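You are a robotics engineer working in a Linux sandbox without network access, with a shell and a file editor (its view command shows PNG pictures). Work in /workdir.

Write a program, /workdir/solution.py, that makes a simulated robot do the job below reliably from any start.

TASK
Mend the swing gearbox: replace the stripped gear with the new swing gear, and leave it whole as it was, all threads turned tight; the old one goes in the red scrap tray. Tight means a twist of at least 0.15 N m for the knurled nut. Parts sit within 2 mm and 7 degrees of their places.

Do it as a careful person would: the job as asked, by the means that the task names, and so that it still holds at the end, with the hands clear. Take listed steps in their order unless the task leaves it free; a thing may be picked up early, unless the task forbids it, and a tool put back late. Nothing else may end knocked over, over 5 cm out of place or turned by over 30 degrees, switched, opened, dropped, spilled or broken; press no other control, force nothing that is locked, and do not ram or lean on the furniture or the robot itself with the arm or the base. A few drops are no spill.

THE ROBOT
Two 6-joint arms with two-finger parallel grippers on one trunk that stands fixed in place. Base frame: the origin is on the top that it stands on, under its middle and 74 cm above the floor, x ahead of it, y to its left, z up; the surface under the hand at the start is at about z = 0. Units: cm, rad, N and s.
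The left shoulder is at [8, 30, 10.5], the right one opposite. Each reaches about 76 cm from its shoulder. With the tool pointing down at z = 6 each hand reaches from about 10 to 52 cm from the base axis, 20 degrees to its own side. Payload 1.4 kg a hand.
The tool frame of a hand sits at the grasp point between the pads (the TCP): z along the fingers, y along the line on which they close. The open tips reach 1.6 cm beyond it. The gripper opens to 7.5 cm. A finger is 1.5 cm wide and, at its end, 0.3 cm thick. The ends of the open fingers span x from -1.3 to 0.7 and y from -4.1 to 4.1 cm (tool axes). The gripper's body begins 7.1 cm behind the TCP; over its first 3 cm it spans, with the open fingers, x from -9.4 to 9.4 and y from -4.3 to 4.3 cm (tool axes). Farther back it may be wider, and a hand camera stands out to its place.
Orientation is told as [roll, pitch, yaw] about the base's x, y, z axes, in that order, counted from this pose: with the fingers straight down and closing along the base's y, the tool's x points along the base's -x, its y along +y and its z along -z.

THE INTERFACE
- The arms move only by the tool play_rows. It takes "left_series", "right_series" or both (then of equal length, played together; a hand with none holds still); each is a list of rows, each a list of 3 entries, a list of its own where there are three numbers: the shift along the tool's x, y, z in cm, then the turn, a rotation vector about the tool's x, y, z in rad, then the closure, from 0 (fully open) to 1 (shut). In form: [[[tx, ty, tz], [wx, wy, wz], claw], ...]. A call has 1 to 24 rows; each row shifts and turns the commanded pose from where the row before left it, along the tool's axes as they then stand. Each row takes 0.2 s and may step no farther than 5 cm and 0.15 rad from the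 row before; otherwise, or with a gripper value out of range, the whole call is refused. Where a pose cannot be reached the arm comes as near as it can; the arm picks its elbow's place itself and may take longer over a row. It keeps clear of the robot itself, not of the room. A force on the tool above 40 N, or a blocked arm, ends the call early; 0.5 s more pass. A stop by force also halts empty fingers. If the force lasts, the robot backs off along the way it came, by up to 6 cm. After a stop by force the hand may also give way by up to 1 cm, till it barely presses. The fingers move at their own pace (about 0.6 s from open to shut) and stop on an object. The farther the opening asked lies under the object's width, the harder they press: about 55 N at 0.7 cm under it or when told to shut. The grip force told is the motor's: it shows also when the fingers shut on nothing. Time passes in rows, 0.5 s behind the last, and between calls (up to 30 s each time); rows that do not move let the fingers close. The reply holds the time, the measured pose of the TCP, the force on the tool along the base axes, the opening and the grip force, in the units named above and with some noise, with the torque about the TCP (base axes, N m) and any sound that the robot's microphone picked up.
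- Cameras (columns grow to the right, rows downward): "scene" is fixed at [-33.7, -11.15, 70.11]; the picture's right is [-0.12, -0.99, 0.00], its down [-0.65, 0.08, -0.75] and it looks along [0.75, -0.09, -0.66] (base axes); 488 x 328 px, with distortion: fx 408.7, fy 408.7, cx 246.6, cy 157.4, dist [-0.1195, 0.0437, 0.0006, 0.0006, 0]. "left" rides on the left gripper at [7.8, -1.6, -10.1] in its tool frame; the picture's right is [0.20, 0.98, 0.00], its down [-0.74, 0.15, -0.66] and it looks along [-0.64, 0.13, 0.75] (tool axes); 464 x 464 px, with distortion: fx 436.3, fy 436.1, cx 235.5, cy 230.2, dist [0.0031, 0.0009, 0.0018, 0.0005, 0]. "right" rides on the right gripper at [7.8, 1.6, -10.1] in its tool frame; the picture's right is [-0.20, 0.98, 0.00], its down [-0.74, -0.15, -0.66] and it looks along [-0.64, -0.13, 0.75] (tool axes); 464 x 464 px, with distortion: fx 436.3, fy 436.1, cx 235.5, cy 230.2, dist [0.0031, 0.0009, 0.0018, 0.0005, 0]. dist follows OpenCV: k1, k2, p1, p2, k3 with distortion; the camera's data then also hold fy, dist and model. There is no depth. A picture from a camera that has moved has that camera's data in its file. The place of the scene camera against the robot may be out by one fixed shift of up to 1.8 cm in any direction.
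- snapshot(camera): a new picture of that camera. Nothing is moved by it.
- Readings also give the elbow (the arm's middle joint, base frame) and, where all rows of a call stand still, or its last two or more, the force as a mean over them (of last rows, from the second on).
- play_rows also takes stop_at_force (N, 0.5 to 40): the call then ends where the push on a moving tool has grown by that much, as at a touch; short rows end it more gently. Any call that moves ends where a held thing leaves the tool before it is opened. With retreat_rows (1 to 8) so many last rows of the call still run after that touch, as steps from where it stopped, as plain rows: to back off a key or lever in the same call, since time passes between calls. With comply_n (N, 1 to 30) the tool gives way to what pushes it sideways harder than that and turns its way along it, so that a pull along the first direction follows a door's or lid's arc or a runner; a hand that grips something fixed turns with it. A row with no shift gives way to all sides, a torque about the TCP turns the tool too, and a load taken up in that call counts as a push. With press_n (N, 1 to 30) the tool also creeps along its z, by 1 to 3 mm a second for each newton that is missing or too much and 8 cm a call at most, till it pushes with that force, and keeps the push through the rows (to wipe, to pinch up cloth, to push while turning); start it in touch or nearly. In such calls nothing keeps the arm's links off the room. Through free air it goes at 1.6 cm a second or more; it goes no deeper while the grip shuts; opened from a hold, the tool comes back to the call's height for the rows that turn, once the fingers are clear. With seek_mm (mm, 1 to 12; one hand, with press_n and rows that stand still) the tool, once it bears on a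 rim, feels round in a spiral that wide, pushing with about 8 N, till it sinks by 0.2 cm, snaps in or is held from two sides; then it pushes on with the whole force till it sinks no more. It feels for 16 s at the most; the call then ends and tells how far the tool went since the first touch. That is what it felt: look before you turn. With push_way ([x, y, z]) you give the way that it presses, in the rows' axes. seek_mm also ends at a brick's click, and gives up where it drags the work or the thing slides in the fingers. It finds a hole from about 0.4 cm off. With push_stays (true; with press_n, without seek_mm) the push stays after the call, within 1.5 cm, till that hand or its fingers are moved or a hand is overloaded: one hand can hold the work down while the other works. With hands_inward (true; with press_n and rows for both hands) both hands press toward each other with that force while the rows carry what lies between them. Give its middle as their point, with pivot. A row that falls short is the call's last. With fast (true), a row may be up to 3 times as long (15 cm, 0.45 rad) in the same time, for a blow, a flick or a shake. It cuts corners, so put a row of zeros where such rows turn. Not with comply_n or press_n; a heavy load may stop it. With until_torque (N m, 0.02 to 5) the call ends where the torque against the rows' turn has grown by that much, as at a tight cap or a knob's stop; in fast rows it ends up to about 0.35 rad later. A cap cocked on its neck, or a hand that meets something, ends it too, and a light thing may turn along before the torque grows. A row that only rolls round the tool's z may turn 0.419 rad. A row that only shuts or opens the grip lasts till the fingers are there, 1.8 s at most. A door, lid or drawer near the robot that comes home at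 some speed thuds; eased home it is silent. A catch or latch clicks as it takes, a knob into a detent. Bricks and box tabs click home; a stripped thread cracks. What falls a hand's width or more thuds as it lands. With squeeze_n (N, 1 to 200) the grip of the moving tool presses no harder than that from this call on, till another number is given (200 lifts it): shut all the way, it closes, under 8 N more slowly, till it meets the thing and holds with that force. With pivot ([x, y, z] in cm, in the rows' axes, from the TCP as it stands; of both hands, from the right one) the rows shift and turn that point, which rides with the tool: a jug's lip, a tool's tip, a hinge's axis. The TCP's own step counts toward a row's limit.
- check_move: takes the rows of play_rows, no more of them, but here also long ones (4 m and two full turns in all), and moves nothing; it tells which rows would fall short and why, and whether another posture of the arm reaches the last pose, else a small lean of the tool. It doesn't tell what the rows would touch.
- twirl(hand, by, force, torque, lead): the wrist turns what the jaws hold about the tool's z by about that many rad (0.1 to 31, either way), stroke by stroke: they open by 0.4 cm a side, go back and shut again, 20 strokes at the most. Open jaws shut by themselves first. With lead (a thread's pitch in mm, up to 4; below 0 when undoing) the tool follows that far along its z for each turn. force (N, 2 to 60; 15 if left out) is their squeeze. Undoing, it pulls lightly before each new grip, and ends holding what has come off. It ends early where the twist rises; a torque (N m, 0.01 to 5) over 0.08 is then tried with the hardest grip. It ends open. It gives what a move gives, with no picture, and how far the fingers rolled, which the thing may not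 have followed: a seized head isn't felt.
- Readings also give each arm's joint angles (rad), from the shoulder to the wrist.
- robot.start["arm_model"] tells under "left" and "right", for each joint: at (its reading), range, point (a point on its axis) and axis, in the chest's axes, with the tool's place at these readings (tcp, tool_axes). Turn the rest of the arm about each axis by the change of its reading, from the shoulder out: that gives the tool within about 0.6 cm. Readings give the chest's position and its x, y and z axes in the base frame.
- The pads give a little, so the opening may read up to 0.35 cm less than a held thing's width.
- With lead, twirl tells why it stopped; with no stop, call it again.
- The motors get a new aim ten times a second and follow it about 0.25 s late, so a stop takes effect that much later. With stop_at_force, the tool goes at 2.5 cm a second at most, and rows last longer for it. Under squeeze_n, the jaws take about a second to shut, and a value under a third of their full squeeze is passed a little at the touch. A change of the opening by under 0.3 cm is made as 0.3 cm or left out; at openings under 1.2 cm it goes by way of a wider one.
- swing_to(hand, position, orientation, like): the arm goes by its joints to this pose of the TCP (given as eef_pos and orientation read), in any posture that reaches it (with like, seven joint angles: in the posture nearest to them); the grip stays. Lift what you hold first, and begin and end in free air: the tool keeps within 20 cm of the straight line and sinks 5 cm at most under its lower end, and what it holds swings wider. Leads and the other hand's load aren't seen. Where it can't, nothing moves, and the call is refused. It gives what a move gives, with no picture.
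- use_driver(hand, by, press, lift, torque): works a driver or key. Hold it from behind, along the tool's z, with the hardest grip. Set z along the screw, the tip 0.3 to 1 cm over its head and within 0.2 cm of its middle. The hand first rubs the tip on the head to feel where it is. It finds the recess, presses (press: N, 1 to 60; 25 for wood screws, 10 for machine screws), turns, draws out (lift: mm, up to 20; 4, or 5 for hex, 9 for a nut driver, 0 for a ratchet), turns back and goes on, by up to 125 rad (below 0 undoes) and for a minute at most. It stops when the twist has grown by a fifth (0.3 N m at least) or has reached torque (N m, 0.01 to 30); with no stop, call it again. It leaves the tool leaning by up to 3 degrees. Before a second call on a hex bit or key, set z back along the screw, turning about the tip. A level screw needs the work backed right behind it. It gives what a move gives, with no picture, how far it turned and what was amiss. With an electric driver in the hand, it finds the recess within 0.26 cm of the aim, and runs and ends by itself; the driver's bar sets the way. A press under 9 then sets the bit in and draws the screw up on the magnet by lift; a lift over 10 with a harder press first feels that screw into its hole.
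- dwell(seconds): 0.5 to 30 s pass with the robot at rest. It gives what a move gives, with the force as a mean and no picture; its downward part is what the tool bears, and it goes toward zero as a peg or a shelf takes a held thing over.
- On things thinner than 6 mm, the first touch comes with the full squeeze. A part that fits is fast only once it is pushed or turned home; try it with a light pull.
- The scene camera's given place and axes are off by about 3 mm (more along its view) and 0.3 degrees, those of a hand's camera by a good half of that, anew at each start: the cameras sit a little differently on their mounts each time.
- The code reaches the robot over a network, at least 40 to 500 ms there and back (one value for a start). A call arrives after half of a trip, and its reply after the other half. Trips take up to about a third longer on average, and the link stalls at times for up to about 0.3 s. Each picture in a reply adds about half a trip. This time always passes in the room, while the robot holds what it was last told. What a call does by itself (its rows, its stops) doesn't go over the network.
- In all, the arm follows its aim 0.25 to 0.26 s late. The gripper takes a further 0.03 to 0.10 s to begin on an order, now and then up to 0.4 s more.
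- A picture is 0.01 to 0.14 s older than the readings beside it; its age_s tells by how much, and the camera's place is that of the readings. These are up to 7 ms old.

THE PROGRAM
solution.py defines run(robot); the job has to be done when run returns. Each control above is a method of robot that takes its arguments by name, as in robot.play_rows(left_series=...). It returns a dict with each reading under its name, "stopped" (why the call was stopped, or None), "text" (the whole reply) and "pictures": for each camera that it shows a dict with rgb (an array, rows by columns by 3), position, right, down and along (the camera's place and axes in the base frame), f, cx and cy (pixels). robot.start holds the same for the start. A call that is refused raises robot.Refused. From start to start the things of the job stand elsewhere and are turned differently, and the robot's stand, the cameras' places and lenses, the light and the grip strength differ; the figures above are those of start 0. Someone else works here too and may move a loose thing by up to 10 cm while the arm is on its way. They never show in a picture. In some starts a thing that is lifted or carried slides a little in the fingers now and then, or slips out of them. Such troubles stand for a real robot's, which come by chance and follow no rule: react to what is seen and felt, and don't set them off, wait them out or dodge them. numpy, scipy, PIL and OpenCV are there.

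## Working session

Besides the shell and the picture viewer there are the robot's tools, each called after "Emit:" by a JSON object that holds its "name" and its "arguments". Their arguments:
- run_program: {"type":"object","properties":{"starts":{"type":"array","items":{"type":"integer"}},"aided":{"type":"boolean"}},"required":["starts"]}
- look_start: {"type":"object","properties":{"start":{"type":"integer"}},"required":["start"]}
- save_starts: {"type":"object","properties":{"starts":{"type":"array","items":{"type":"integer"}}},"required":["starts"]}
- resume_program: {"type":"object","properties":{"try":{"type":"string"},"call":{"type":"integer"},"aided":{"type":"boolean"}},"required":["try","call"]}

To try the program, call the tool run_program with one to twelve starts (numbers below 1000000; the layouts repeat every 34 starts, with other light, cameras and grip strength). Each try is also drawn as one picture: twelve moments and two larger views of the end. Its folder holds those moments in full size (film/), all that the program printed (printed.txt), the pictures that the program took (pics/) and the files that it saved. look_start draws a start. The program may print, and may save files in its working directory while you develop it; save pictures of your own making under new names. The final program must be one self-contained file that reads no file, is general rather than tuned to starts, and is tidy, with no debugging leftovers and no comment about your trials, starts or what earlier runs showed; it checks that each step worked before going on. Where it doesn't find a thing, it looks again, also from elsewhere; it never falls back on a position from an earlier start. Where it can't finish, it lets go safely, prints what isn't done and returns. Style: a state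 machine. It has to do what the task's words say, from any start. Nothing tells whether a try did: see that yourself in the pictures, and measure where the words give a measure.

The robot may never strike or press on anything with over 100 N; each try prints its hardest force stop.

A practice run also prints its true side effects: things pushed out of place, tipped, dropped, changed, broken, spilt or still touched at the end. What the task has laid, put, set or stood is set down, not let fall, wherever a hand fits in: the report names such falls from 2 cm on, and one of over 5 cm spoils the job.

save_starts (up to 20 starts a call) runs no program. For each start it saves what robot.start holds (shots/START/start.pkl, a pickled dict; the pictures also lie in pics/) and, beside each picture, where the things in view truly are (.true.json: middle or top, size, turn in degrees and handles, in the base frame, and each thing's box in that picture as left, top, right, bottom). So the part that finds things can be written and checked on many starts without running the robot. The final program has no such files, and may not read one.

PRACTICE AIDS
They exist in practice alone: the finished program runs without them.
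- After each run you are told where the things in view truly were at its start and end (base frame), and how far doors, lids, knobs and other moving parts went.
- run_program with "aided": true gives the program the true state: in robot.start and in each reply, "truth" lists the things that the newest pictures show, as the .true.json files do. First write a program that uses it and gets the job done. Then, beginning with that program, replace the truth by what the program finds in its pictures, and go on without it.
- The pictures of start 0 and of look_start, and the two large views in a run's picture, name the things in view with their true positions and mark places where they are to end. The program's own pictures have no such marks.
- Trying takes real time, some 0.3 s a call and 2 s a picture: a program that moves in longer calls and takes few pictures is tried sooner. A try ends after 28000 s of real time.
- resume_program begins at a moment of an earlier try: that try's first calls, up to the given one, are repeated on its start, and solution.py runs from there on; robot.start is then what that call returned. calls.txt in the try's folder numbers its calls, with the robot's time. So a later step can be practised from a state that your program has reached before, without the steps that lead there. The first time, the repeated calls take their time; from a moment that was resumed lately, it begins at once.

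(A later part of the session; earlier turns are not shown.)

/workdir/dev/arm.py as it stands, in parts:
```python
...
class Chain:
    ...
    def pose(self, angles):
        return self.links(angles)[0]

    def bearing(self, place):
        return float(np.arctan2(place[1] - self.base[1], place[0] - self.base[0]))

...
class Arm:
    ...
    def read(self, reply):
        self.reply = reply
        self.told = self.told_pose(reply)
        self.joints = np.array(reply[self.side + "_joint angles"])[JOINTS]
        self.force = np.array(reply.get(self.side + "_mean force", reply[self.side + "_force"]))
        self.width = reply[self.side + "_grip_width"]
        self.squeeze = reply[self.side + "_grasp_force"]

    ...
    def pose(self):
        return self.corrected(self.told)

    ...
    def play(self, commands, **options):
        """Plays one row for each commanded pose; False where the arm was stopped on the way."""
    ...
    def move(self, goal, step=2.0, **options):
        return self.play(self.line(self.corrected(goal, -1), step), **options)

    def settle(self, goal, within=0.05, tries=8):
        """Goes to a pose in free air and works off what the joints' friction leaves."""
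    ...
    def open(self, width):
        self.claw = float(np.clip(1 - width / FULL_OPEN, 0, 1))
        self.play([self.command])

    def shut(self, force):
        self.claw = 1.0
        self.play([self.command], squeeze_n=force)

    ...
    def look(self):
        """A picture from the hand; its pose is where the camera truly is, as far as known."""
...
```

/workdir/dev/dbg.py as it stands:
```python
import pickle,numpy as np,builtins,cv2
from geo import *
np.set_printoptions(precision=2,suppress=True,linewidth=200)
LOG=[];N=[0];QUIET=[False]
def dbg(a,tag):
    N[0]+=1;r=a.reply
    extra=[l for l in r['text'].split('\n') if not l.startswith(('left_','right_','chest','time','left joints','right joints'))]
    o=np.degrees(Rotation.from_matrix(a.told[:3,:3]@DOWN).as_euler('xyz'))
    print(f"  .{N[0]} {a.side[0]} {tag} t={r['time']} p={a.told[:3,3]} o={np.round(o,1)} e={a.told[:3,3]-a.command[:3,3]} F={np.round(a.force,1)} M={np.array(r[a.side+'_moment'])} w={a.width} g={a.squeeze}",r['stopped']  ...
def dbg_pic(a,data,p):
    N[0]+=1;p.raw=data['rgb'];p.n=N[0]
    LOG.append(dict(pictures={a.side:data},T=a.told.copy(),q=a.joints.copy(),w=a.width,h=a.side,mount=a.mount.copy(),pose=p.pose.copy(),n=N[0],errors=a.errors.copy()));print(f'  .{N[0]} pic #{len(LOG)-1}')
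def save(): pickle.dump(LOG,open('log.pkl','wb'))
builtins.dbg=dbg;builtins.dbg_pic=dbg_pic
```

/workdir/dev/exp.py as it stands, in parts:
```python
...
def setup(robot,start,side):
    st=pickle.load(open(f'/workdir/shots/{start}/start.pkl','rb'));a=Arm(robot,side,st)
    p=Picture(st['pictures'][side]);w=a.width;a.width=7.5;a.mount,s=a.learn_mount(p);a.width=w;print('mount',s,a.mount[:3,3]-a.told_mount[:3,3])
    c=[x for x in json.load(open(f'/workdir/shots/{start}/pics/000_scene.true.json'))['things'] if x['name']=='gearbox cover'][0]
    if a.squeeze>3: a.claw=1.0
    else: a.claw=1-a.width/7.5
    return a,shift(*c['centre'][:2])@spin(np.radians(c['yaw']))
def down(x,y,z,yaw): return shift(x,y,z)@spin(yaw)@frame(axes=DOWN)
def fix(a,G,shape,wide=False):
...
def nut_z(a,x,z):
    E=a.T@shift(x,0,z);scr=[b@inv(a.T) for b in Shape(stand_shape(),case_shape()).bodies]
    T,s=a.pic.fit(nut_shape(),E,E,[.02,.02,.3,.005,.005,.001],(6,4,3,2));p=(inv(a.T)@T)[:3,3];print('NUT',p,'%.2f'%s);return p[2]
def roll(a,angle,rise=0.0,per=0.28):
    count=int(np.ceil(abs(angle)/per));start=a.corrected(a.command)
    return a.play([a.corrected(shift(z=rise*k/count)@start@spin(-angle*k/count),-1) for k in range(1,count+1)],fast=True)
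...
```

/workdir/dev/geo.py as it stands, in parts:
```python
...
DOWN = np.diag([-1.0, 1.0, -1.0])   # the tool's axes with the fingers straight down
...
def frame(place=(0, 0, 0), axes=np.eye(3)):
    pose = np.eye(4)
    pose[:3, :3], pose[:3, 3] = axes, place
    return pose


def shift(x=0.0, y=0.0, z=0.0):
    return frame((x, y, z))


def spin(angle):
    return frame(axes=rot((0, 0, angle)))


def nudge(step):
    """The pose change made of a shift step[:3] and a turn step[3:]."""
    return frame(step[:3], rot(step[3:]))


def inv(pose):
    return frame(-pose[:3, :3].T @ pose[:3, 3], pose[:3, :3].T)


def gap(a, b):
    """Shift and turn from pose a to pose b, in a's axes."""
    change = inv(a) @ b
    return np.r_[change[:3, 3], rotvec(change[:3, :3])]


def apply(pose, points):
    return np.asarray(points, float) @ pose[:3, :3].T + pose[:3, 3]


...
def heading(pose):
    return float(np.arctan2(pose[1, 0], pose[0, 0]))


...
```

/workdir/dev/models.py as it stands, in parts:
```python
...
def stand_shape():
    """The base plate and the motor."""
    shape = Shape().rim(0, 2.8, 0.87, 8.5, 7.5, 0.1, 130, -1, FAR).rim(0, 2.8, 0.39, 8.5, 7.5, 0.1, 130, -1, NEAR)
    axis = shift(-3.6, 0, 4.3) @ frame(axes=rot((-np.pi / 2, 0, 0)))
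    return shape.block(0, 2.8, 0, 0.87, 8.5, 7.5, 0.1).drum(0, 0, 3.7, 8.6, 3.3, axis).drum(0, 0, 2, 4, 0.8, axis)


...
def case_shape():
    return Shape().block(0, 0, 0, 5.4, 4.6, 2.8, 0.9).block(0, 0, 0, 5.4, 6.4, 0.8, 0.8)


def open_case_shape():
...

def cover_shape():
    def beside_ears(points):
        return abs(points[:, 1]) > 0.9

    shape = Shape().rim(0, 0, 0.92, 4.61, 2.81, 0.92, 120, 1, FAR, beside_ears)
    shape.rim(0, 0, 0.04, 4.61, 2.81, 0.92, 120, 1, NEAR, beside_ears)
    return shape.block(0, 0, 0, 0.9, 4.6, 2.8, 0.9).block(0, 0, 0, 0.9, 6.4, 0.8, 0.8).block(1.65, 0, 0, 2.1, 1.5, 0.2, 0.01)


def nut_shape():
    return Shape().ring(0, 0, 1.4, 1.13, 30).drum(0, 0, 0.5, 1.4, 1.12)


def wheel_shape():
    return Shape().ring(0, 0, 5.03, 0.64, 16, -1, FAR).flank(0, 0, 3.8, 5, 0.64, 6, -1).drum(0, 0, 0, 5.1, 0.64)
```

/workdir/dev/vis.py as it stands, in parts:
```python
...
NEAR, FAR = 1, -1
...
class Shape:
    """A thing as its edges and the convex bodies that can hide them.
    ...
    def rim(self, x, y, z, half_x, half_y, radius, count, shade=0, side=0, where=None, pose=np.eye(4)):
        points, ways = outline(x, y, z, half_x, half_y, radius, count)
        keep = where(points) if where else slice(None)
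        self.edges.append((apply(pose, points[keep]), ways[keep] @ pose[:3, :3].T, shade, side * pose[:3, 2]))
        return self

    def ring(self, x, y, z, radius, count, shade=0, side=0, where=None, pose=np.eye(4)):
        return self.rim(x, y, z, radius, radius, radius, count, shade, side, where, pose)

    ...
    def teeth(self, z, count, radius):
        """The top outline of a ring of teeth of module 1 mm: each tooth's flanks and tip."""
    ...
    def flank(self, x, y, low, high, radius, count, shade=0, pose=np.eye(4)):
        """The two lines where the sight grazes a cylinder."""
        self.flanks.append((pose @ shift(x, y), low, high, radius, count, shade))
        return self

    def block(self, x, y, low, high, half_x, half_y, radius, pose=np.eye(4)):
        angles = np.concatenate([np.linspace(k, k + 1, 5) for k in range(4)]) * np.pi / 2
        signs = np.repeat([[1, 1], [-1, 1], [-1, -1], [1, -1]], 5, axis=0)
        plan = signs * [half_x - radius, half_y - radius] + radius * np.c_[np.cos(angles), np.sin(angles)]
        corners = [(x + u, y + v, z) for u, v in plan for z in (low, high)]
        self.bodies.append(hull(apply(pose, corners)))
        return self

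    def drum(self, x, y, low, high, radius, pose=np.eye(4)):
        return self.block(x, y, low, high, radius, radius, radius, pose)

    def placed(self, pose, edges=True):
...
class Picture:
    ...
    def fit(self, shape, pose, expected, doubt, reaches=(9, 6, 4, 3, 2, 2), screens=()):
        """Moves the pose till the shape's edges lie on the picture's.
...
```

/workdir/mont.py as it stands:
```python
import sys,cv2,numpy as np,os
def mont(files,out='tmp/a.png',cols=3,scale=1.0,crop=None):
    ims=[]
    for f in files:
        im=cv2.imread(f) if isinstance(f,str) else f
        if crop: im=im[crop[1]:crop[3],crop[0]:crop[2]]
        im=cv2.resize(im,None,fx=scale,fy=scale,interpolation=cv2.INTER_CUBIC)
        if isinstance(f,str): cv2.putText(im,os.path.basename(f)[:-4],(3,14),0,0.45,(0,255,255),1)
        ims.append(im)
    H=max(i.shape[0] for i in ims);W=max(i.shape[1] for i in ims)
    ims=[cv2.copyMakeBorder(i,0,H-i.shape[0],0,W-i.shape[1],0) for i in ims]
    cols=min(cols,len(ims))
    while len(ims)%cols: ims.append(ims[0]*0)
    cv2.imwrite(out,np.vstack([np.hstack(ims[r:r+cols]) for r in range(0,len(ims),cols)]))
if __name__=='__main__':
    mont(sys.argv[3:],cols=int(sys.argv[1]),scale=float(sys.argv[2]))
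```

View /workdir/tmp/a.png

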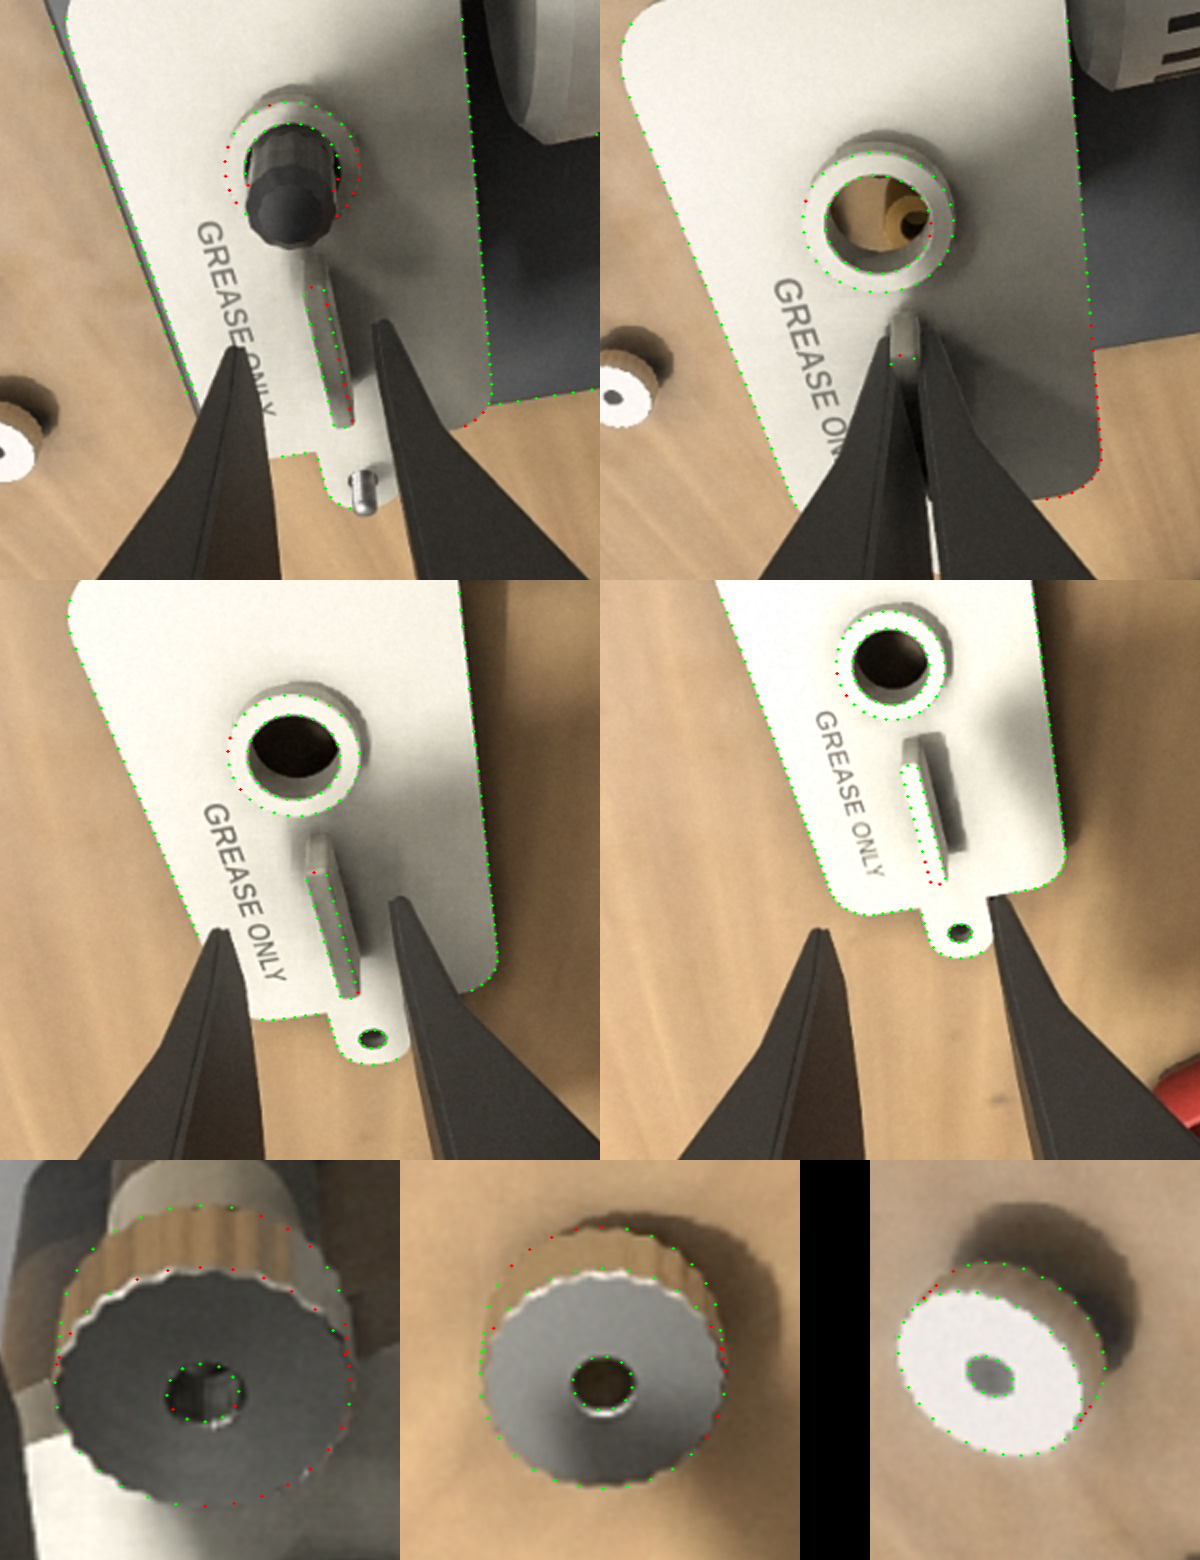

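```bash
cd /workdir && python3 - <<'EOF'
s=open('dev/models.py').read()
s=s[:s.index('def cover_shape')]+'''def cover_shape():
    def beside_ears(points):
        return abs(points[:, 1]) > 1

    shape = Shape().rim(0, 0, 0.92, 4.61, 2.81, 0.92, 120, 0, FAR, beside_ears)
    shape.rim(0, 0, 0.04, 4.61, 2.81, 0.92, 120, 0, NEAR, beside_ears)
    shape.rim(0, 0, 0.92, 6.43, 0.81, 0.81, 100, 0, FAR, lambda points: abs(points[:, 0]) > 4.8)
    shape.ring(-1.4, 0, 1.31, 0.73, 24, -1).ring(-1.4, 0, 1.31, 1.04, 24).rim(1.65, 0, 2.13, 1.47, 0.18, 0.02, 16)
    shape.block(0, 0, 0, 0.9, 4.6, 2.8, 0.9).block(0, 0, 0, 0.9, 6.4, 0.8, 0.8)
    return shape.block(1.65, 0, 0, 2.05, 1.4, 0.2, 0.01).drum(-1.4, 0, 0, 1.2, 1.0)


def nut_shape():
    shape = Shape().ring(0, 0, 1.4, 1.13, 30).ring(0, 0, 1.4, 0.28, 10).ring(0, 0, 0.53, 1.13, 30, 0, NEAR)
    return shape.flank(0, 0, 0.6, 1.35, 1.13, 4).drum(0, 0, 0.55, 1.38, 1.1)


def gear_shape():
    shape = Shape().ring(0, 0, 2.2, 0.7, 24).ring(0, 0, 2.2, 0.325, 12, -1).flank(0, 0, 0.7, 2.1, 0.7, 5)
    return shape.drum(0, 0, 0, 2.15, 0.7).drum(0, 0, 0, 0.55, 2.05)


def wheel_shape():
    shape = Shape().ring(0, 0, 4.98, 0.66, 20, 0, FAR).ring(0, 0, 5.2, 0.45, 12).flank(0, 0, 1.7, 4.9, 0.66, 12)
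    return shape.ring(0, 0, 1.6, 0.66, 12, 0, NEAR).drum(0, 0, 0, 4.9, 0.64).drum(0, 0, 0.8, 1.55, 1.55)
'''
open('dev/models.py','w').write(s)
EOF
cat >> dev/exp.py <<'EOF'
def multi(p,sh,E,doubt,spread,n=12,reaches=(9,6,4,3,2)):
    rng=np.random.default_rng(0)
    return max([p.fit(sh,E@nudge(rng.normal(size=6)*spread*(j>0)),E,doubt,reaches) for j in range(n)],key=lambda b:b[1])
def find(a,sh,P,doubt,spread,n=12):
    p=a.look();T,s=multi(p,sh,inv(p.pose)@P,doubt,np.array(spread),n);N=p.pose@T;print('find %.2f'%s,gap(P,N)[:3],np.degrees(gap(P,N)[3:]));return N
def held(a,sh,H,teeth=None):
    p=a.look();E=inv(a.mount)@H;d=[.15,.05,.15,.01,.05,1 if teeth else .02]
    T,s=multi(p,sh,E,d,np.array([.05,.05,.05,0,0,0]),4,(6,4,3,2))
    if teeth: T,s=max([p.fit(Shape(sh).teeth(*teeth),T@spin(k*np.pi/2/teeth[1]),E,d,(3,2,2)) for k in range(4)],key=lambda b:b[1])
    N=a.mount@T;print('held %.2f'%s,N[:3,3],np.degrees(N[:3,2]));return N
def push(a,G,H,most,step=0.3):
    c=a.command.copy()
    for k in range(1,int(most/step)+1):
        a.play([shift(z=-step*k+step/2)@c,shift(z=-step*k)@c]);print('   ',(inv(G)@a.pose@H)[:3,3],'lag %.2f'%(a.told[2,3]-a.command[2,3]),a.force,a.reply.get('sound',''))
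        if a.told[2,3]-a.command[2,3]>0.55: break
EOF
cat > solution.py <<'EOF'
import sys;sys.path.insert(0,'/workdir/dev')
from exp import *
import dbg as D,builtins
def run(robot):
  try:
    a,G=setup(robot,0,'right');q=builtins.dbg;builtins.dbg=lambda *k:None
    sh=Shape(stand_shape(),open_case_shape())
    G=fix(a,G,sh,True)
    H=held(a,gear_shape(),frame((0,0,2.4),DOWN),(.6,44,2.175));H=frame(H[:3,3],DOWN)
    def up(P): return frame(P[:3,3],spin(heading(P))[:3,:3])
    for k in range(2):
        a.settle(G@shift(1.6,0,4.9)@spin(1.57)@inv(H),0.05,4);G=fix(a,G,sh)
    a.settle(G@shift(1.6,0,4.9)@spin(1.57)@inv(H),0.05,4);push(a,G,H,3)
    a.open(2.3);a.move(G@down(1.6,0,11,1.57));G=fix(a,G,sh)
    # wheel
    W=shift(41.97,-21.87,-0.03);a.move(down(42,-22,11,0.3));a.open(2.8);a.move(down(42,-22,8,0.3))
    W=find(a,wheel_shape(),W@spin(.3),[.5,.5,.03,.02,.02,.001],[.2,.2,0,0,0,0])
    a.settle(down(W[0,3],W[1,3],5.2,0.3),0.07,3);a.shut(40);a.move(down(42,-22,13,0.3))
    H=held(a,wheel_shape(),frame((0,0,5.2),DOWN),(1.6,34,1.68));print(np.degrees(H[:3,2]))
    H=H@spin(-heading(inv(frame(axes=DOWN))@H))
    a.move(G@shift(-1.4,0,8.6)@spin(1.57)@inv(H))
    for k in range(2):
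        a.settle(G@shift(-1.4,0,5.2)@spin(1.57+0.09)@inv(H),0.05,4);G=fix(a,G,Shape(sh,wheel_shape().placed(inv(G)@a.pose@H,False)))
    a.settle(G@shift(-1.4,0,5.2)@spin(1.57+0.09)@inv(H),0.05,4);push(a,G,H,3.3);a.look()
    a.open(2.4);a.move(G@down(-1.4,0,12,1.57));G=fix(a,G,sh)
    # cover
    C=shift(32.2,-30.3,0.5)@spin(np.radians(-33));a.move(C@down(1.2,0,11,0));a.open(2.0);a.move(C@down(1.2,0,6,0))
    C=find(a,cover_shape(),C,[.5,.5,.5,.15,.15,.1],[.2,.2,.2,.05,.05,.03],20)
    a.settle(C@down(1.2,0,4.5,0),0.1,2);C=find(a,cover_shape(),C,[.5,.5,.5,.15,.15,.1],[.1]*3+[.01]*3,3)
    a.settle(C@down(1.2,0,2.65,0),0.07,3);a.shut(40);a.move(shift(z=9)@a.pose)
    H=held(a,cover_shape(),inv(down(1.2,0,2.65,0)))
    for k in range(2):
        a.settle(G@shift(0,0,8.7)@inv(H),0.05,4);G=fix(a,G,Shape(sh,cover_shape().placed(inv(G)@a.pose@H,False)))
    a.settle(G@shift(0,0,8.7)@inv(H),0.05,4);push(a,G,H,4.2);a.look()
    a.open(2.0);a.move(G@down(1.2,0,12,0))
    sh=Shape(stand_shape(),case_shape(),cover_shape().placed(shift(z=5.4)),wheel_shape().placed(shift(-1.4,0,3)));G=fix(a,G,sh)
    # nut
    a.move(down(24.2,-28,12,0.1));a.open(3.4);a.move(down(24.2,-28,5,0.1))
    N=find(a,nut_shape(),shift(24.2,-28,-0.1)@spin(.1),[.5,.5,.03,.02,.02,.001],[.2,.2,0,0,0,0])
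    a.settle(down(N[0,3],N[1,3],2.05,0.1),0.07,3);a.shut(20);a.move(down(24.2,-28,11.5,0.1))
    H=held(a,nut_shape(),frame((0,0,2.15),DOWN))
    b=a.chain.bearing(apply(G,[5.6,0,0]))-heading(G)+1.85
    a.move(G@shift(5.6,0,9)@spin(b)@inv(H))
    for k in range(2):
        a.settle(G@shift(5.6,0,7.7)@spin(b)@inv(H),0.05,4);G=fix(a,G,Shape(sh,nut_shape().placed(inv(G)@a.pose@H,False)))
    a.settle(G@shift(5.6,0,7.7)@spin(b)@inv(H),0.05,4);push(a,G,H,1.8,0.2);a.look()
  finally: save()
EOF
```

```text
(no output)
```

Emit:
{"name": "resume_program", "arguments": {"try": "runs/012_start0", "call": 459}}

```text
start 0: the program ran to its end; ended at 780 s after 143 calls; force stops 0; side effects: gb nut1 is still touched; picture: runs/014_start0/film.png
truly, at the start (base frame, cm): swing gear case middle [31.4, -14.9, 3.8], turned -57.0 degrees; new swing gear middle [17.6, 5.2, 1.5], turned -41.0 degrees; worm wheel middle [28.3, -15.3, 5.6], turned -57.0 degrees; gearbox cover middle [29.1, -16.5, 6.5], turned -57.0 degrees; knurled nut middle [26.0, -11.8, 7.0], turned -57.0 degrees; knurled nut middle [32.1, -21.2, 7.0], turned -57.0 degrees; scrap top [52.8, -29.3, 0.4], turned -10.0 degrees; red scrap tray middle [52.8, -29.3, 1.2], turned -10.0 degrees; gearbox leaflet middle [54.9, 7.1, 13.3], turned -39.0 degrees; blue spares tray middle [17.6, 5.2, 0.6], turned -41.0 degrees
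truly, at the end (base frame, cm): swing gear case middle [31.4, -15.0, 3.8], turned -57.0 degrees; new swing gear middle [17.6, 5.2, 1.5], turned -41.0 degrees; worm wheel middle [28.3, -15.3, 5.6], turned -51.0 degrees; gearbox cover middle [29.0, -16.5, 6.5], turned -57.0 degrees; knurled nut middle [21.1, -23.8, 0.7], turned -26.0 degrees; knurled nut middle [32.1, -21.2, 7.5], turned 159.0 degrees; scrap top [52.8, -29.3, 0.4], turned -10.0 degrees; red scrap tray middle [52.8, -29.3, 1.2], turned -10.0 degrees; gearbox leaflet middle [54.9, 7.1, 13.3], turned -39.0 degrees; blue spares tray middle [17.6, 5.2, 0.6], turned -41.0 degrees
x 0.95 [ 0.05  0.06 -0.03] [ 0.02 -0.15  0.12] tool in G [-1.4  -0.15 10.44]
  .9 pic #8
fix 0.95 [0.   0.06 0.04] [ 0.1  -0.06  0.08] tool in G [-1.45 -0.2  10.27]
    [-1.43  0.08  4.99] lag 0.07 [ 0.7 -0.3  1.1] 
    [-1.38  0.04  4.65] lag 0.03 [-2.5 -0.5 -0.5] 
    [-1.38  0.15  4.45] lag 0.13 [0.1 0.2 0. ] 
    [-1.35  0.1   4.18] lag 0.16 [1.2 0.7 0.2] 
    [-1.39  0.05  3.86] lag 0.14 [1.2 0.7 0.8] 
    [-1.38  0.05  3.66] lag 0.24 [1.  1.1 1.5] 
    [-1.33  0.07  3.34] lag 0.22 [0.1 0.2 0.6] 
    [-1.37  0.08  2.98] lag 0.16 [-0.1 -0.3  2.9] 
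    [-1.32  0.08  2.96] lag 0.44 [-0.2  1.8  5.5] 
    [-1.37  0.09  2.96] lag 0.74 [1.6 1.3 4.9] 
  .10 pic #9
  .11 pic #10
fix 0.94 [ 0.04 -0.08  0.  ] [-0.05  0.14 -0.19] tool in G [-1.49  0.   11.99]
  .12 pic #11
find 0.94 [-0.14  0.08 -0.08] [ 3.32  5.56 -0.01]
  .13 pic #12
find 0.95 [-0.16  0.16  0.05] [-0.01  0.32  0.27]
  .14 pic #13
held 0.96 [ 1.09 -0.01  2.57] [  0.19  -0.09 -57.3 ]
  .15 pic #14
fix 0.84 [-0.15 -0.1  -0.16] [-0.35  0.15 -0.11] tool in G [ 1.28  0.06 11.6 ]
  .16 pic #15
fix 0.87 [-0.18  0.03 -0.03] [-0.05 -0.01  0.31] tool in G [ 1.14  0.05 11.23]
    [-0.09  0.05  8.61] lag 0.04 [2.5 0.1 0.3] 
    [-0.07  0.09  8.29] lag 0.02 [-0.5  0.7  0.4] 
    [-0.07 -0.01  7.99] lag 0.02 [ 0.1  0.3 -0.7] 
    [-0.11 -0.01  7.8 ] lag 0.14 [0.7 0.8 0. ] 
    [-0.11  0.07  7.49] lag 0.12 [0.8 0.2 0.5] 
    [-0.09  0.08  7.13] lag 0.06 [ 0.5 -0.9  0.7] 
    [-0.12  0.1   6.86] lag 0.09 [0.1 0.5 1.2] 
    [-0.15  0.1   6.58] lag 0.11 [ 0.4 -1.   0.5] 
    [-0.12  0.1   6.32] lag 0.16 [-0.2 -0.7  0. ] 
    [-0.08  0.1   6.24] lag 0.37 [ 1.6 -1.   3.1] 
    [-0.11  0.11  6.21] lag 0.64 [ 1.8 -0.8  6. ] 
  .17 pic #16
  .18 pic #17
fix 0.86 [-0.01 -0.01  0.09] [0.12 0.14 0.04] tool in G [ 1.11  0.03 11.87]
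  .19 pic #18
find 0.87 [-0.15 -0.11 -0.  ] [ 0.04  0.08 -0.  ]
  .20 pic #19
held 0.83 [-0.07 -0.    2.13] [ -0.7   -0.02 -57.29]
  .21 pic #20
fix 0.88 [ 0.17  0.17 -0.03] [ 0.29  0.04 -0.13] tool in G [ 5.52 -0.11  9.82]
  .22 pic #21
fix 0.87 [-0.    0.01  0.01] [0.03 0.04 0.  ] tool in G [5.66 0.02 9.82]
    [5.56 0.08 7.57] lag 0.07 [-0.2 -0.6  0. ] 
    [5.56 0.08 7.42] lag 0.12 [0.1 0.1 0.7] 
    [5.57 0.11 7.21] lag 0.11 [ 0.  -0.3  0.8] 
    [5.55 0.09 7.09] lag 0.19 [ 0.3 -1.1  1.1] 
    [5.59 0.04 6.86] lag 0.16 [-0.5 -0.5 -0.7] 
    [5.63 0.02 6.73] lag 0.23 [-0.3 -0.6  1.4] 
    [5.64 0.02 6.72] lag 0.42 [-0.2  1.2  2.9] 
    [5.61 0.03 6.72] lag 0.62 [2.1 0.4 4.5] 
  .23 pic #22
```

```bash
cd /workdir && head -28 runs/014_start0/printed.txt | grep -v pic; python3 mont.py 5 0.75 $(ls runs/014_start0/pics/*_right.png | tail -15)
```

```text
mount 0.8599279634697096 [ 0.01 -0.08  0.22]
fix 0.81 [ 0.25 -0.38  0.02] [-1.44  0.11  0.29] tool in G [ 1.52 -0.21 11.14]
held 0.76 [-0.04 -0.01  2.37] [  0.61   0.03 -57.29]
fix 0.87 [-0.01  0.14  0.05] [0.03 0.05 0.01] tool in G [ 1.56 -0.21  7.21]
fix 0.87 [ 0.03 -0.03 -0.03] [-0.06 -0.11 -0.1 ] tool in G [ 1.57 -0.    7.23]
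    [ 1.54 -0.03  4.65] lag 0.05 [0.6 0.5 0. ] 
    [ 1.53 -0.01  4.34] lag 0.04 [ 0.8 -0.2  0.2] 
    [1.57 0.01 4.11] lag 0.11 [2.7 1.6 0. ] 
    [1.53 0.02 3.9 ] lag 0.20 [ 0.5 -0.9  0.5] 
    [1.54 0.02 3.54] lag 0.14 [ 0.7 -0.2  0.4] 
    [1.54 0.   3.33] lag 0.23 [-0.1 -0.4  1.7] 
    [1.57 0.01 3.01] lag 0.21 [0.7 0.1 0.9] 
    [1.56 0.03 3.  ] lag 0.50 [1.  1.1 4.5] 
    [1.57 0.04 2.98] lag 0.78 [2.3 2.  6.3] 
fix 0.90 [-0.02 -0.14 -0.01] [-0.04  0.01  0.08] tool in G [ 1.55 -0.11 10.79]
find 0.66 [0.06 0.03 0.  ] [0.04 0.29 0.  ]
held 0.74 [-0.01  0.01  5.17] [ -1.18   0.01 -57.28]
[ -1.18   0.01 -57.28]
fix 0.95 [ 0.05  0.06 -0.03] [ 0.02 -0.15  0.12] tool in G [-1.4  -0.15 10.44]
```

View /workdir/tmp/a.png

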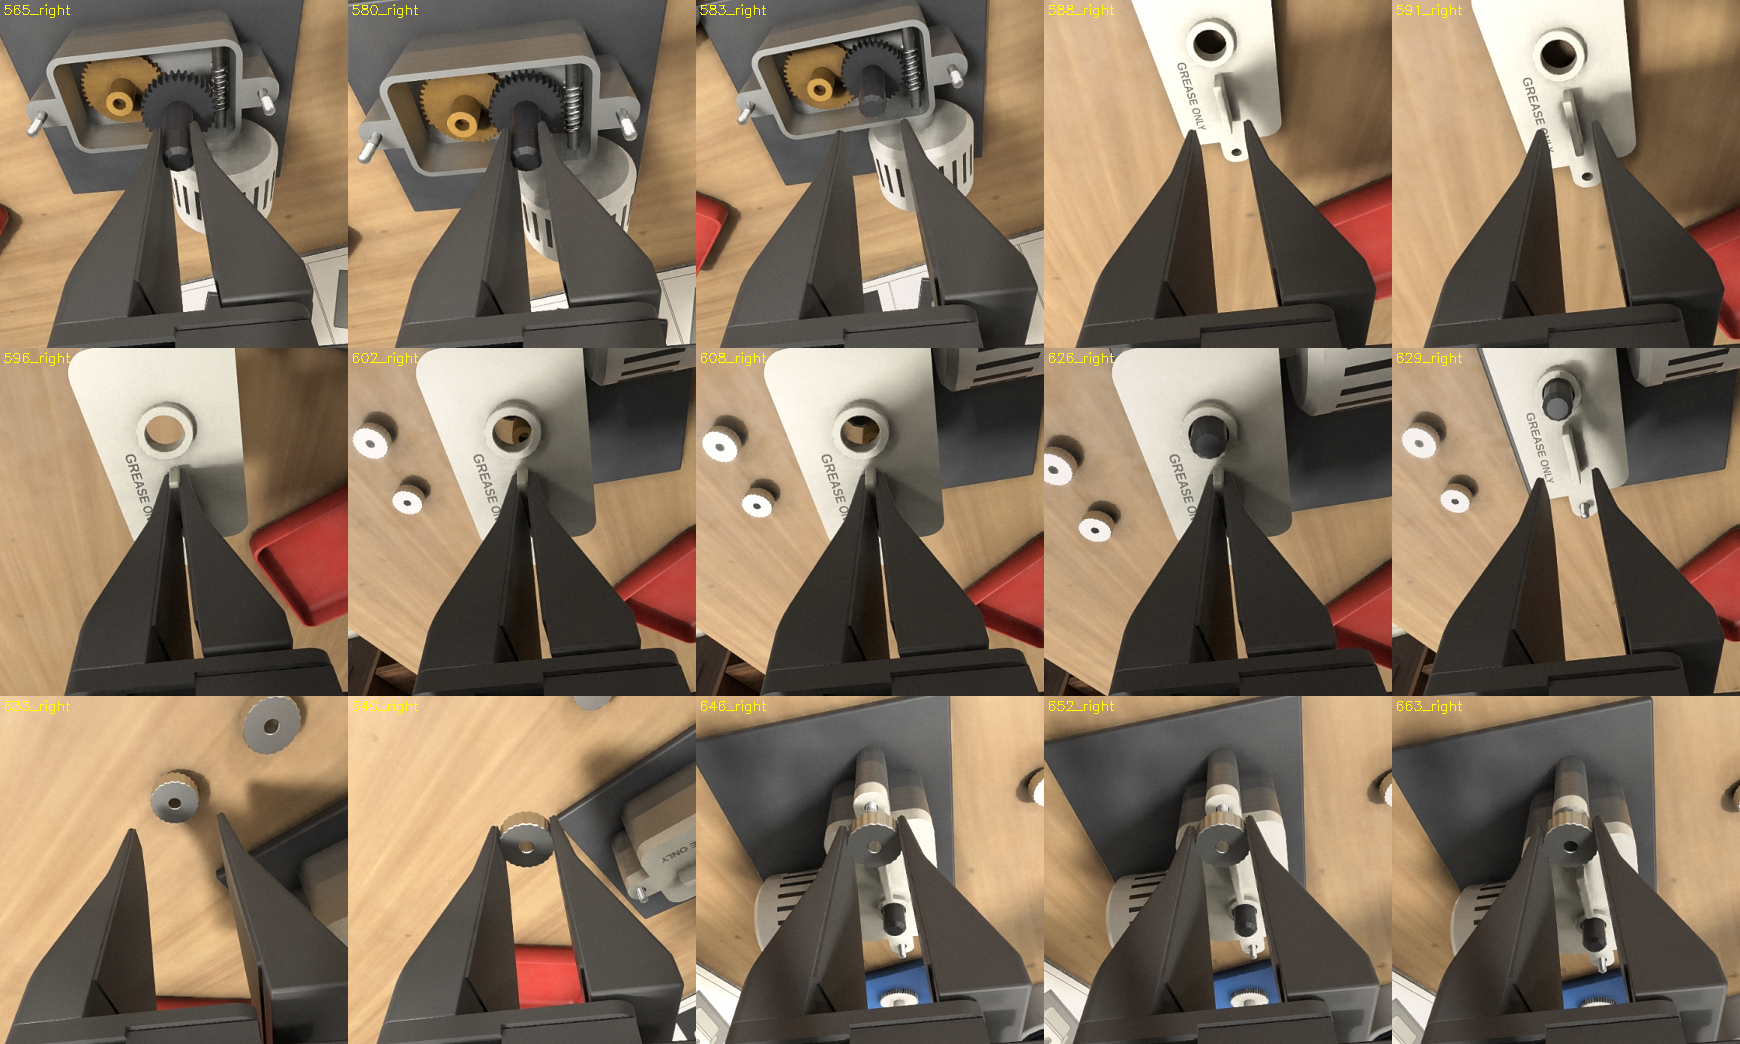

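```bash
cd /workdir
cat > solution.py <<'EOF'
import sys;sys.path.insert(0,'/workdir/dev')
from exp import *
import dbg as D,builtins
def run(robot):
  try:
    a,G=setup(robot,0,'right');q=builtins.dbg;quiet=lambda *k:None
    sh=Shape(stand_shape(),case_shape(),cover_shape().placed(shift(z=5.4)),wheel_shape().placed(shift(-1.4,0,3)),nut_shape().placed(shift(5.6,0,6.6),False))
    G=fix(a,G,sh,True);b=a.chain.bearing(apply(G,[5.6,0,0]))-heading(G)+1.85
    a.command=shift(z=-0.2)@a.command
    z=6.72
    for k in range(14):
        builtins.dbg=q
        if k<8: ok=roll(a,-3.7,-0.047)
        else: ok=a.roll(-3.3,-0.04,until_torque=0.1)
        if not ok: break
        builtins.dbg=quiet
        a.open(3.2);roll(a,3.7 if k<8 else 3.3,0,0.42)
        G=fix(a,G,sh);z=nut_z(a,5.6,z-0.047)
        a.settle(G@down(5.6,0,z+2.15,b),0.07,3);a.shut(20)
    G=fix(a,G,sh);z=nut_z(a,5.6,z);print(a.reply['text'])
  finally: save()
EOF
```

```text
(no output)
```

Emit:
{"name": "resume_program", "arguments": {"try": "runs/014_start0", "call": 602}}

```text
start 0: the program ran to its end; ended at 910 s after 80 calls; force stops 0; side effects: gb nut1 is still touched; picture: runs/015_start0/film.png
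truly, at the start (base frame, cm): swing gear case middle [31.4, -14.9, 3.8], turned -57.0 degrees; new swing gear middle [17.6, 5.2, 1.5], turned -41.0 degrees; worm wheel middle [28.3, -15.3, 5.6], turned -57.0 degrees; gearbox cover middle [29.1, -16.5, 6.5], turned -57.0 degrees; knurled nut middle [26.0, -11.8, 7.0], turned -57.0 degrees; knurled nut middle [32.1, -21.2, 7.0], turned -57.0 degrees; scrap top [52.8, -29.3, 0.4], turned -10.0 degrees; red scrap tray middle [52.8, -29.3, 1.2], turned -10.0 degrees; gearbox leaflet middle [54.9, 7.1, 13.3], turned -39.0 degrees; blue spares tray middle [17.6, 5.2, 0.6], turned -41.0 degrees
truly, at the end (base frame, cm): swing gear case middle [31.4, -15.0, 3.8], turned -57.0 degrees; new swing gear middle [17.6, 5.2, 1.5], turned -41.0 degrees; worm wheel middle [28.3, -15.3, 5.6], turned -51.0 degrees; gearbox cover middle [29.0, -16.5, 6.5], turned -57.0 degrees; knurled nut middle [21.1, -23.8, 0.7], turned -26.0 degrees; knurled nut middle [32.1, -21.2, 7.0], turned 150.0 degrees; red scrap tray middle [52.8, -29.3, 1.2], turned -10.0 degrees; gearbox leaflet middle [54.9, 7.1, 13.3], turned -39.0 degrees; blue spares tray middle [17.6, 5.2, 0.6], turned -41.0 degrees
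49] 0.71
  .14 r play 14 {'fast': True} t=856.5 p=[ 32.18 -21.3    8.4 ] o=[ -2.   -0.3 -87.2] e=[-0.15  0.04  0.07] F=[-1.9  0.7  0.2] M=[ 0.   -0.09  0.01] w=2.19 g=15.9 
  .15 pic #7
fix 0.82 [0.11 0.   0.03] [ 0.05 -0.04 -0.15] tool in G [5.56 0.14 8.55]
NUT [ 5.6  -0.    6.42] 0.72
  .16 r play 14 {'fast': True} t=867.9 p=[ 32.13 -21.28   8.48] o=[ -1.6   0.  -87.3] e=[-0.17  0.28  0.09] F=[-3.6  0.4 -0.4] M=[ 0.05 -0.15  0.06] w=2.15 g=16.6 
  .17 pic #8
fix 0.83 [-0.09  0.04 -0.03] [ 0.1  -0.05  0.24] tool in G [5.71 0.   8.65]
NUT [5.6  0.   6.38] 0.69
  .18 r play 24 {'until_torque': 0.1} t=882.2 p=[ 32.18 -21.35   8.43] o=[ -1.5   0.1 -63.9] e=[-0.12  0.03  0.19] F=[3.1 1.1 0.5] M=[ 0.1  -0.15  0.04] w=2.13 g=15.8 
  .19 pic #9
fix 0.83 [ 0.1  -0.03  0.02] [-0.04  0.07 -0.31] tool in G [5.57 0.13 8.57]
NUT [5.6  0.   6.33] 0.71
  .20 r play 24 {'until_torque': 0.1} t=897.5 p=[ 32.19 -21.37   8.3 ] o=[ -1.6   1.  -64.5] e=[-0.19  0.19  0.12] F=[0.2 1.2 0. ] M=[-0.13 -0.05  0.09] w=2.15 g=15.7 
  .21 pic #10
fix 0.81 [ 0.01 -0.02 -0.02] [-0.02 -0.05 -0.09] tool in G [5.79 0.1  8.37]
NUT [5.6 0.  6.3] 0.66
  .22 r play 24 {'until_torque': 0.1} t=909.6 p=[ 32.23 -21.37   8.46] o=[0.3 1.4 6.6] e=[-0.07  0.13  0.17] F=[-3.  -1.   0.9] M=[-0.01 -0.03  0.  ] w=2.15 g=16.1 stopped in row 16 (right hand): the torque grew by the amount asked; the commanded pose is now the measured one stopped in row 16 (right hand): the torque grew by the amount asked; the commanded pose is now the measured one
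  .23 pic #11
fix 0.82 [-0.16 -0.08  0.05] [-0.05 -0.38  0.15] tool in G [5.67 0.07 8.49]
NUT [ 5.6  -0.    6.29] 0.75
time: 909.6
left_eef_pos: [39.68, 30.03, 11.48]
left_orientation: [0.0, 0.021, 0.003]
left_force: [-0.5, -0.5, -0.2]
left_moment: [-0.02, -0.02, 0.01]
left_grip_width: 7.5
left_grasp_force: 0.1
left_joint angles: [0.0, 0.445, 0.0, 1.321, 1.395, 1.571, 0.002]
left_elbow: [19.41, 30.01, 34.31]
right_eef_pos: [32.23, -21.37, 8.46]
right_orientation: [0.005, 0.024, 0.115]
right_force: [-3.0, -1.0, 0.9]
right_moment: [-0.01, -0.03, 0.0]
right_grip_width: 2.15
right_grasp_force: 16.1
right_joint angles: [0.286, 0.215, 0.0, 1.754, 1.199, 1.562, 0.171]
right_elbow: [13.29, -27.91, 36.3]
right joints allow a turn about the tool's z of: [1.92, -2.269]
chest position: [-0.0, -0.02, 10.5]
chest axes: [[1.0, 0.0, 0.0], [0.0, 1.0, 0.0], [0.0, 0.0, 1.0]]
stopped in row 16 (right hand): the torque grew by the amount asked; the commanded pose is now the measured one
```

```bash
cd /workdir && grep -v pic runs/015_start0/printed.txt | grep -v '^fix' | head -22 | cut -c1-170; cat > solution.py <<'EOF'
import sys;sys.path.insert(0,'/workdir/dev')
from exp import *
import dbg as D,builtins
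def run(robot):
  try:
    a,G=setup(robot,0,'right');q=builtins.dbg;quiet=lambda *k:None
    sh=Shape(stand_shape(),case_shape(),cover_shape().placed(shift(z=5.4)),wheel_shape().placed(shift(-1.4,0,3)),nut_shape().placed(shift(5.6,0,6.3),False))
    G=fix(a,G,sh,True);a.shut(60)
    def state(tag):
        p=a.look();T,s=p.fit(sh,a.T,a.T,[.4,.4,.4,.05,.05,.3],(12,9,6,4,3,2));a.T=T
        r=a.reply;print(tag,'hand yaw %.1f'%np.degrees(heading(a.told@frame(axes=DOWN))),'box yaw %.1f'%np.degrees(heading(p.pose@T)),(p.pose@T)[:2,3],'M',r['right_moment'],[k+str(r[k]) for k in r if 'mean' in k or 'sound' in k],'g',a.squeeze,r['stopped'])
    builtins.dbg=quiet;state('start')
    for tq in(0.1,0.15,0.2,0.3,0.4,0.6):
        a.play([a.command@spin(0.03*k) for k in range(1,25)],until_torque=tq);state('until %.2f'%tq)
  finally: save()
EOF
```

```text
mount 0.8599279634697096 [ 0.01 -0.08  0.22]
  .2 r play 14 {'fast': True} t=784.6 p=[ 32.17 -21.21   8.6 ] o=[ -1.6   0.8 -86.9] e=[-0.13  0.24  0.12] F=[-3.3 -0.1 -0.5] M=[-0.07 -0.09  0.02] w=2.15 g=16.8 
NUT [5.6  0.   6.72] 0.76
  .4 r play 14 {'fast': True} t=796.8 p=[ 32.15 -21.3    8.77] o=[ -1.6  -0.3 -87. ] e=[-0.15  0.06 -0.26] F=[2.4 0.9 1.1] M=[-0.08 -0.01  0.04] w=2.15 g=16.3 
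NUT [5.6  0.   6.65] 0.75
  .6 r play 14 {'fast': True} t=808.5 p=[ 32.12 -21.31   8.45] o=[ -1.9  -0.4 -87.1] e=[-0.08  0.1  -0.16] F=[-0.2  1.2 -0.1] M=[ 0.   -0.09  0.05] w=2.16 g=16.3 
NUT [5.6  0.   6.63] 0.73
  .8 r play 14 {'fast': True} t=821.3 p=[ 32.13 -21.21   8.66] o=[ -1.6  -0.3 -87.1] e=[-0.12  0.05 -0.12] F=[ 2.   0.7 -0.2] M=[-0.03 -0.04  0.03] w=2.19 g=16.5 
NUT [ 5.6  -0.    6.56] 0.70
  .10 r play 14 {'fast': True} t=834.3 p=[ 32.16 -21.29   8.55] o=[ -1.9  -0.3 -87.1] e=[-0.2   0.22 -0.02] F=[ 2.1  0.3 -0.1] M=[ 0.05 -0.05  0.02] w=2.21 g=16.0 
NUT [ 5.6  -0.    6.51] 0.71
  .12 r play 14 {'fast': True} t=844.6 p=[ 32.13 -21.24   8.48] o=[ -2.1   0.1 -87. ] e=[-0.18  0.24 -0.03] F=[-0.9  1.1 -0.9] M=[-0.01 -0.11  0.09] w=2.21 g=16.3 
NUT [ 5.6  -0.    6.49] 0.71
  .14 r play 14 {'fast': True} t=856.5 p=[ 32.18 -21.3    8.4 ] o=[ -2.   -0.3 -87.2] e=[-0.15  0.04  0.07] F=[-1.9  0.7  0.2] M=[ 0.   -0.09  0.01] w=2.19 g=15.9 
NUT [ 5.6  -0.    6.42] 0.72
  .16 r play 14 {'fast': True} t=867.9 p=[ 32.13 -21.28   8.48] o=[ -1.6   0.  -87.3] e=[-0.17  0.28  0.09] F=[-3.6  0.4 -0.4] M=[ 0.05 -0.15  0.06] w=2.15 g=16.6 
NUT [5.6  0.   6.38] 0.69
  .18 r play 24 {'until_torque': 0.1} t=882.2 p=[ 32.18 -21.35   8.43] o=[ -1.5   0.1 -63.9] e=[-0.12  0.03  0.19] F=[3.1 1.1 0.5] M=[ 0.1  -0.15  0.04] w=2.13 g=15.8 
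NUT [5.6  0.   6.33] 0.71
  .20 r play 24 {'until_torque': 0.1} t=897.5 p=[ 32.19 -21.37   8.3 ] o=[ -1.6   1.  -64.5] e=[-0.19  0.19  0.12] F=[0.2 1.2 0. ] M=[-0.13 -0.05  0.09] w=2.15 g=15.7 
NUT [5.6 0.  6.3] 0.66
  .22 r play 24 {'until_torque': 0.1} t=909.6 p=[ 32.23 -21.37   8.46] o=[0.3 1.4 6.6] e=[-0.07  0.13  0.17] F=[-3.  -1.   0.9] M=[-0.01 -0.03  0.  ] w=2.15 g=16.1 stoppe
```

Emit:
{"name": "resume_program", "arguments": {"try": "runs/015_start0", "call": 682}}

```text
start 0: the program ran to its end; ended at 938 s after 15 calls; force stops 0; side effects: gb nut1 is still touched; picture: runs/016_start0/film.png
truly, at the start (base frame, cm): swing gear case middle [31.4, -14.9, 3.8], turned -57.0 degrees; new swing gear middle [17.6, 5.2, 1.5], turned -41.0 degrees; worm wheel middle [28.3, -15.3, 5.6], turned -57.0 degrees; gearbox cover middle [29.1, -16.5, 6.5], turned -57.0 degrees; knurled nut middle [26.0, -11.8, 7.0], turned -57.0 degrees; knurled nut middle [32.1, -21.2, 7.0], turned -57.0 degrees; scrap top [52.8, -29.3, 0.4], turned -10.0 degrees; red scrap tray middle [52.8, -29.3, 1.2], turned -10.0 degrees; gearbox leaflet middle [54.9, 7.1, 13.3], turned -39.0 degrees; blue spares tray middle [17.6, 5.2, 0.6], turned -41.0 degrees
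truly, at the end (base frame, cm): swing gear case middle [31.4, -15.0, 3.8], turned -57.0 degrees; new swing gear middle [17.6, 5.2, 1.5], turned -41.0 degrees; worm wheel middle [28.3, -15.3, 5.6], turned -51.0 degrees; gearbox cover middle [29.0, -16.5, 6.5], turned -57.0 degrees; knurled nut middle [21.1, -23.8, 0.7], turned -26.0 degrees; knurled nut middle [32.1, -21.2, 7.0], turned 83.0 degrees; red scrap tray middle [52.8, -29.3, 1.2], turned -10.0 degrees; gearbox leaflet middle [54.9, 7.1, 13.3], turned -39.0 degrees; blue spares tray middle [17.6, 5.2, 0.6], turned -41.0 degrees
mount 0.8599279634697096 [ 0.01 -0.08  0.22]
  .1 pic #0
fix 0.83 [ 0.07 -0.32 -0.02] [-1.33  0.07  0.31] tool in G [5.67 0.08 8.5 ]
  .2 r play 1 {'squeeze_n': 60} t=912.1 p=[ 32.24 -21.35   8.46] o=[0.3 1.4 6.6] e=[ 0.01 -0.02  0.  ] F=[0.1 0.4 0.1] M=[-0.11  0.03 -0.05] w=2.08 g=53.4 
  .3 pic #1
start hand yaw 6.6 box yaw -56.6 [ 28.87 -16.76] M [-0.11, 0.03, -0.05] ['left_mean force[-0.1, -0.11, 0.34]', 'right_mean force[0.08, 0.41, 0.13]'] g 53.4 None
  .4 pic #2
until 0.10 hand yaw 5.6 box yaw -56.6 [ 28.86 -16.75] M [-0.11, -0.05, -0.03] [] g 53.6 stopped in row 3 (right hand): the torque grew by the amount asked; the commanded pose is now the measured one
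  .5 pic #3
until 0.15 hand yaw 0.9 box yaw -56.8 [ 28.88 -16.76] M [0.0, -0.01, 0.01] [] g 52.8 stopped in row 5 (right hand): the torque grew by the amount asked; the commanded pose is now the measured one
  .6 pic #4
until 0.20 hand yaw -7.1 box yaw -56.8 [ 29.05 -16.72] M [-0.01, -0.13, -0.03] [] g 53.5 stopped in row 7 (right hand): the torque grew by the amount asked; the commanded pose is now the measured one
  .7 pic #5
until 0.30 hand yaw -16.2 box yaw -57.4 [ 28.86 -16.6 ] M [-0.16, 0.01, 0.0] [] g 52.9 stopped in row 8 (right hand): the torque grew by the amount asked; the commanded pose is now the measured one
  .8 pic #6
until 0.40 hand yaw -26.2 box yaw -65.5 [ 29.86 -16.43] M [-0.11, 0.01, 0.02] [] g 53.2 stopped in row 9 (right hand): the torque grew by the amount asked; the commanded pose is now the measured one
  .9 pic #7
until 0.60 hand yaw -65.0 box yaw -102.8 [ 33.51 -16.15] M [-0.16, 0.26, 0.38] [] g 54.7 None
```

```bash
cd /workdir && cat > solution.py <<'EOF'
import sys;sys.path.insert(0,'/workdir/dev')
from exp import *
import dbg as D,builtins
def run(robot):
  try:
    a,G=setup(robot,0,'right');q=builtins.dbg;quiet=lambda *k:None
    builtins.dbg=quiet;a.shut(60)
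    def state(tag):
        r=a.reply;extra=[l for l in r['text'].split('\n') if not l.startswith(('left','right','chest','time'))]
        print(tag,'hand %.1f'%np.degrees(heading(a.told@frame(axes=DOWN))),'cmd %.1f'%np.degrees(heading(a.command@frame(axes=DOWN))),'M',r['right_moment'],'z %.2f'%a.told[2,3],extra,[(t['name'][:5],t['yaw']) for t in robot.snapshot(camera='right').get('truth',[]) if t['name'][:4] in('knur','swin')])
    state('start')
    for k in range(17):
        c=a.command;a.play([c@spin(0.1*j/3) for j in (1,2,3,3,3)]);state(k)
    print(robot.snapshot(camera='right')['truth'])
    for k in range(10):
        c=a.command;a.play([c@spin(-0.1*j/3) for j in (1,2,3,3,3)]);state(k)
  finally: save()
EOF
```

```text
(no output)
```

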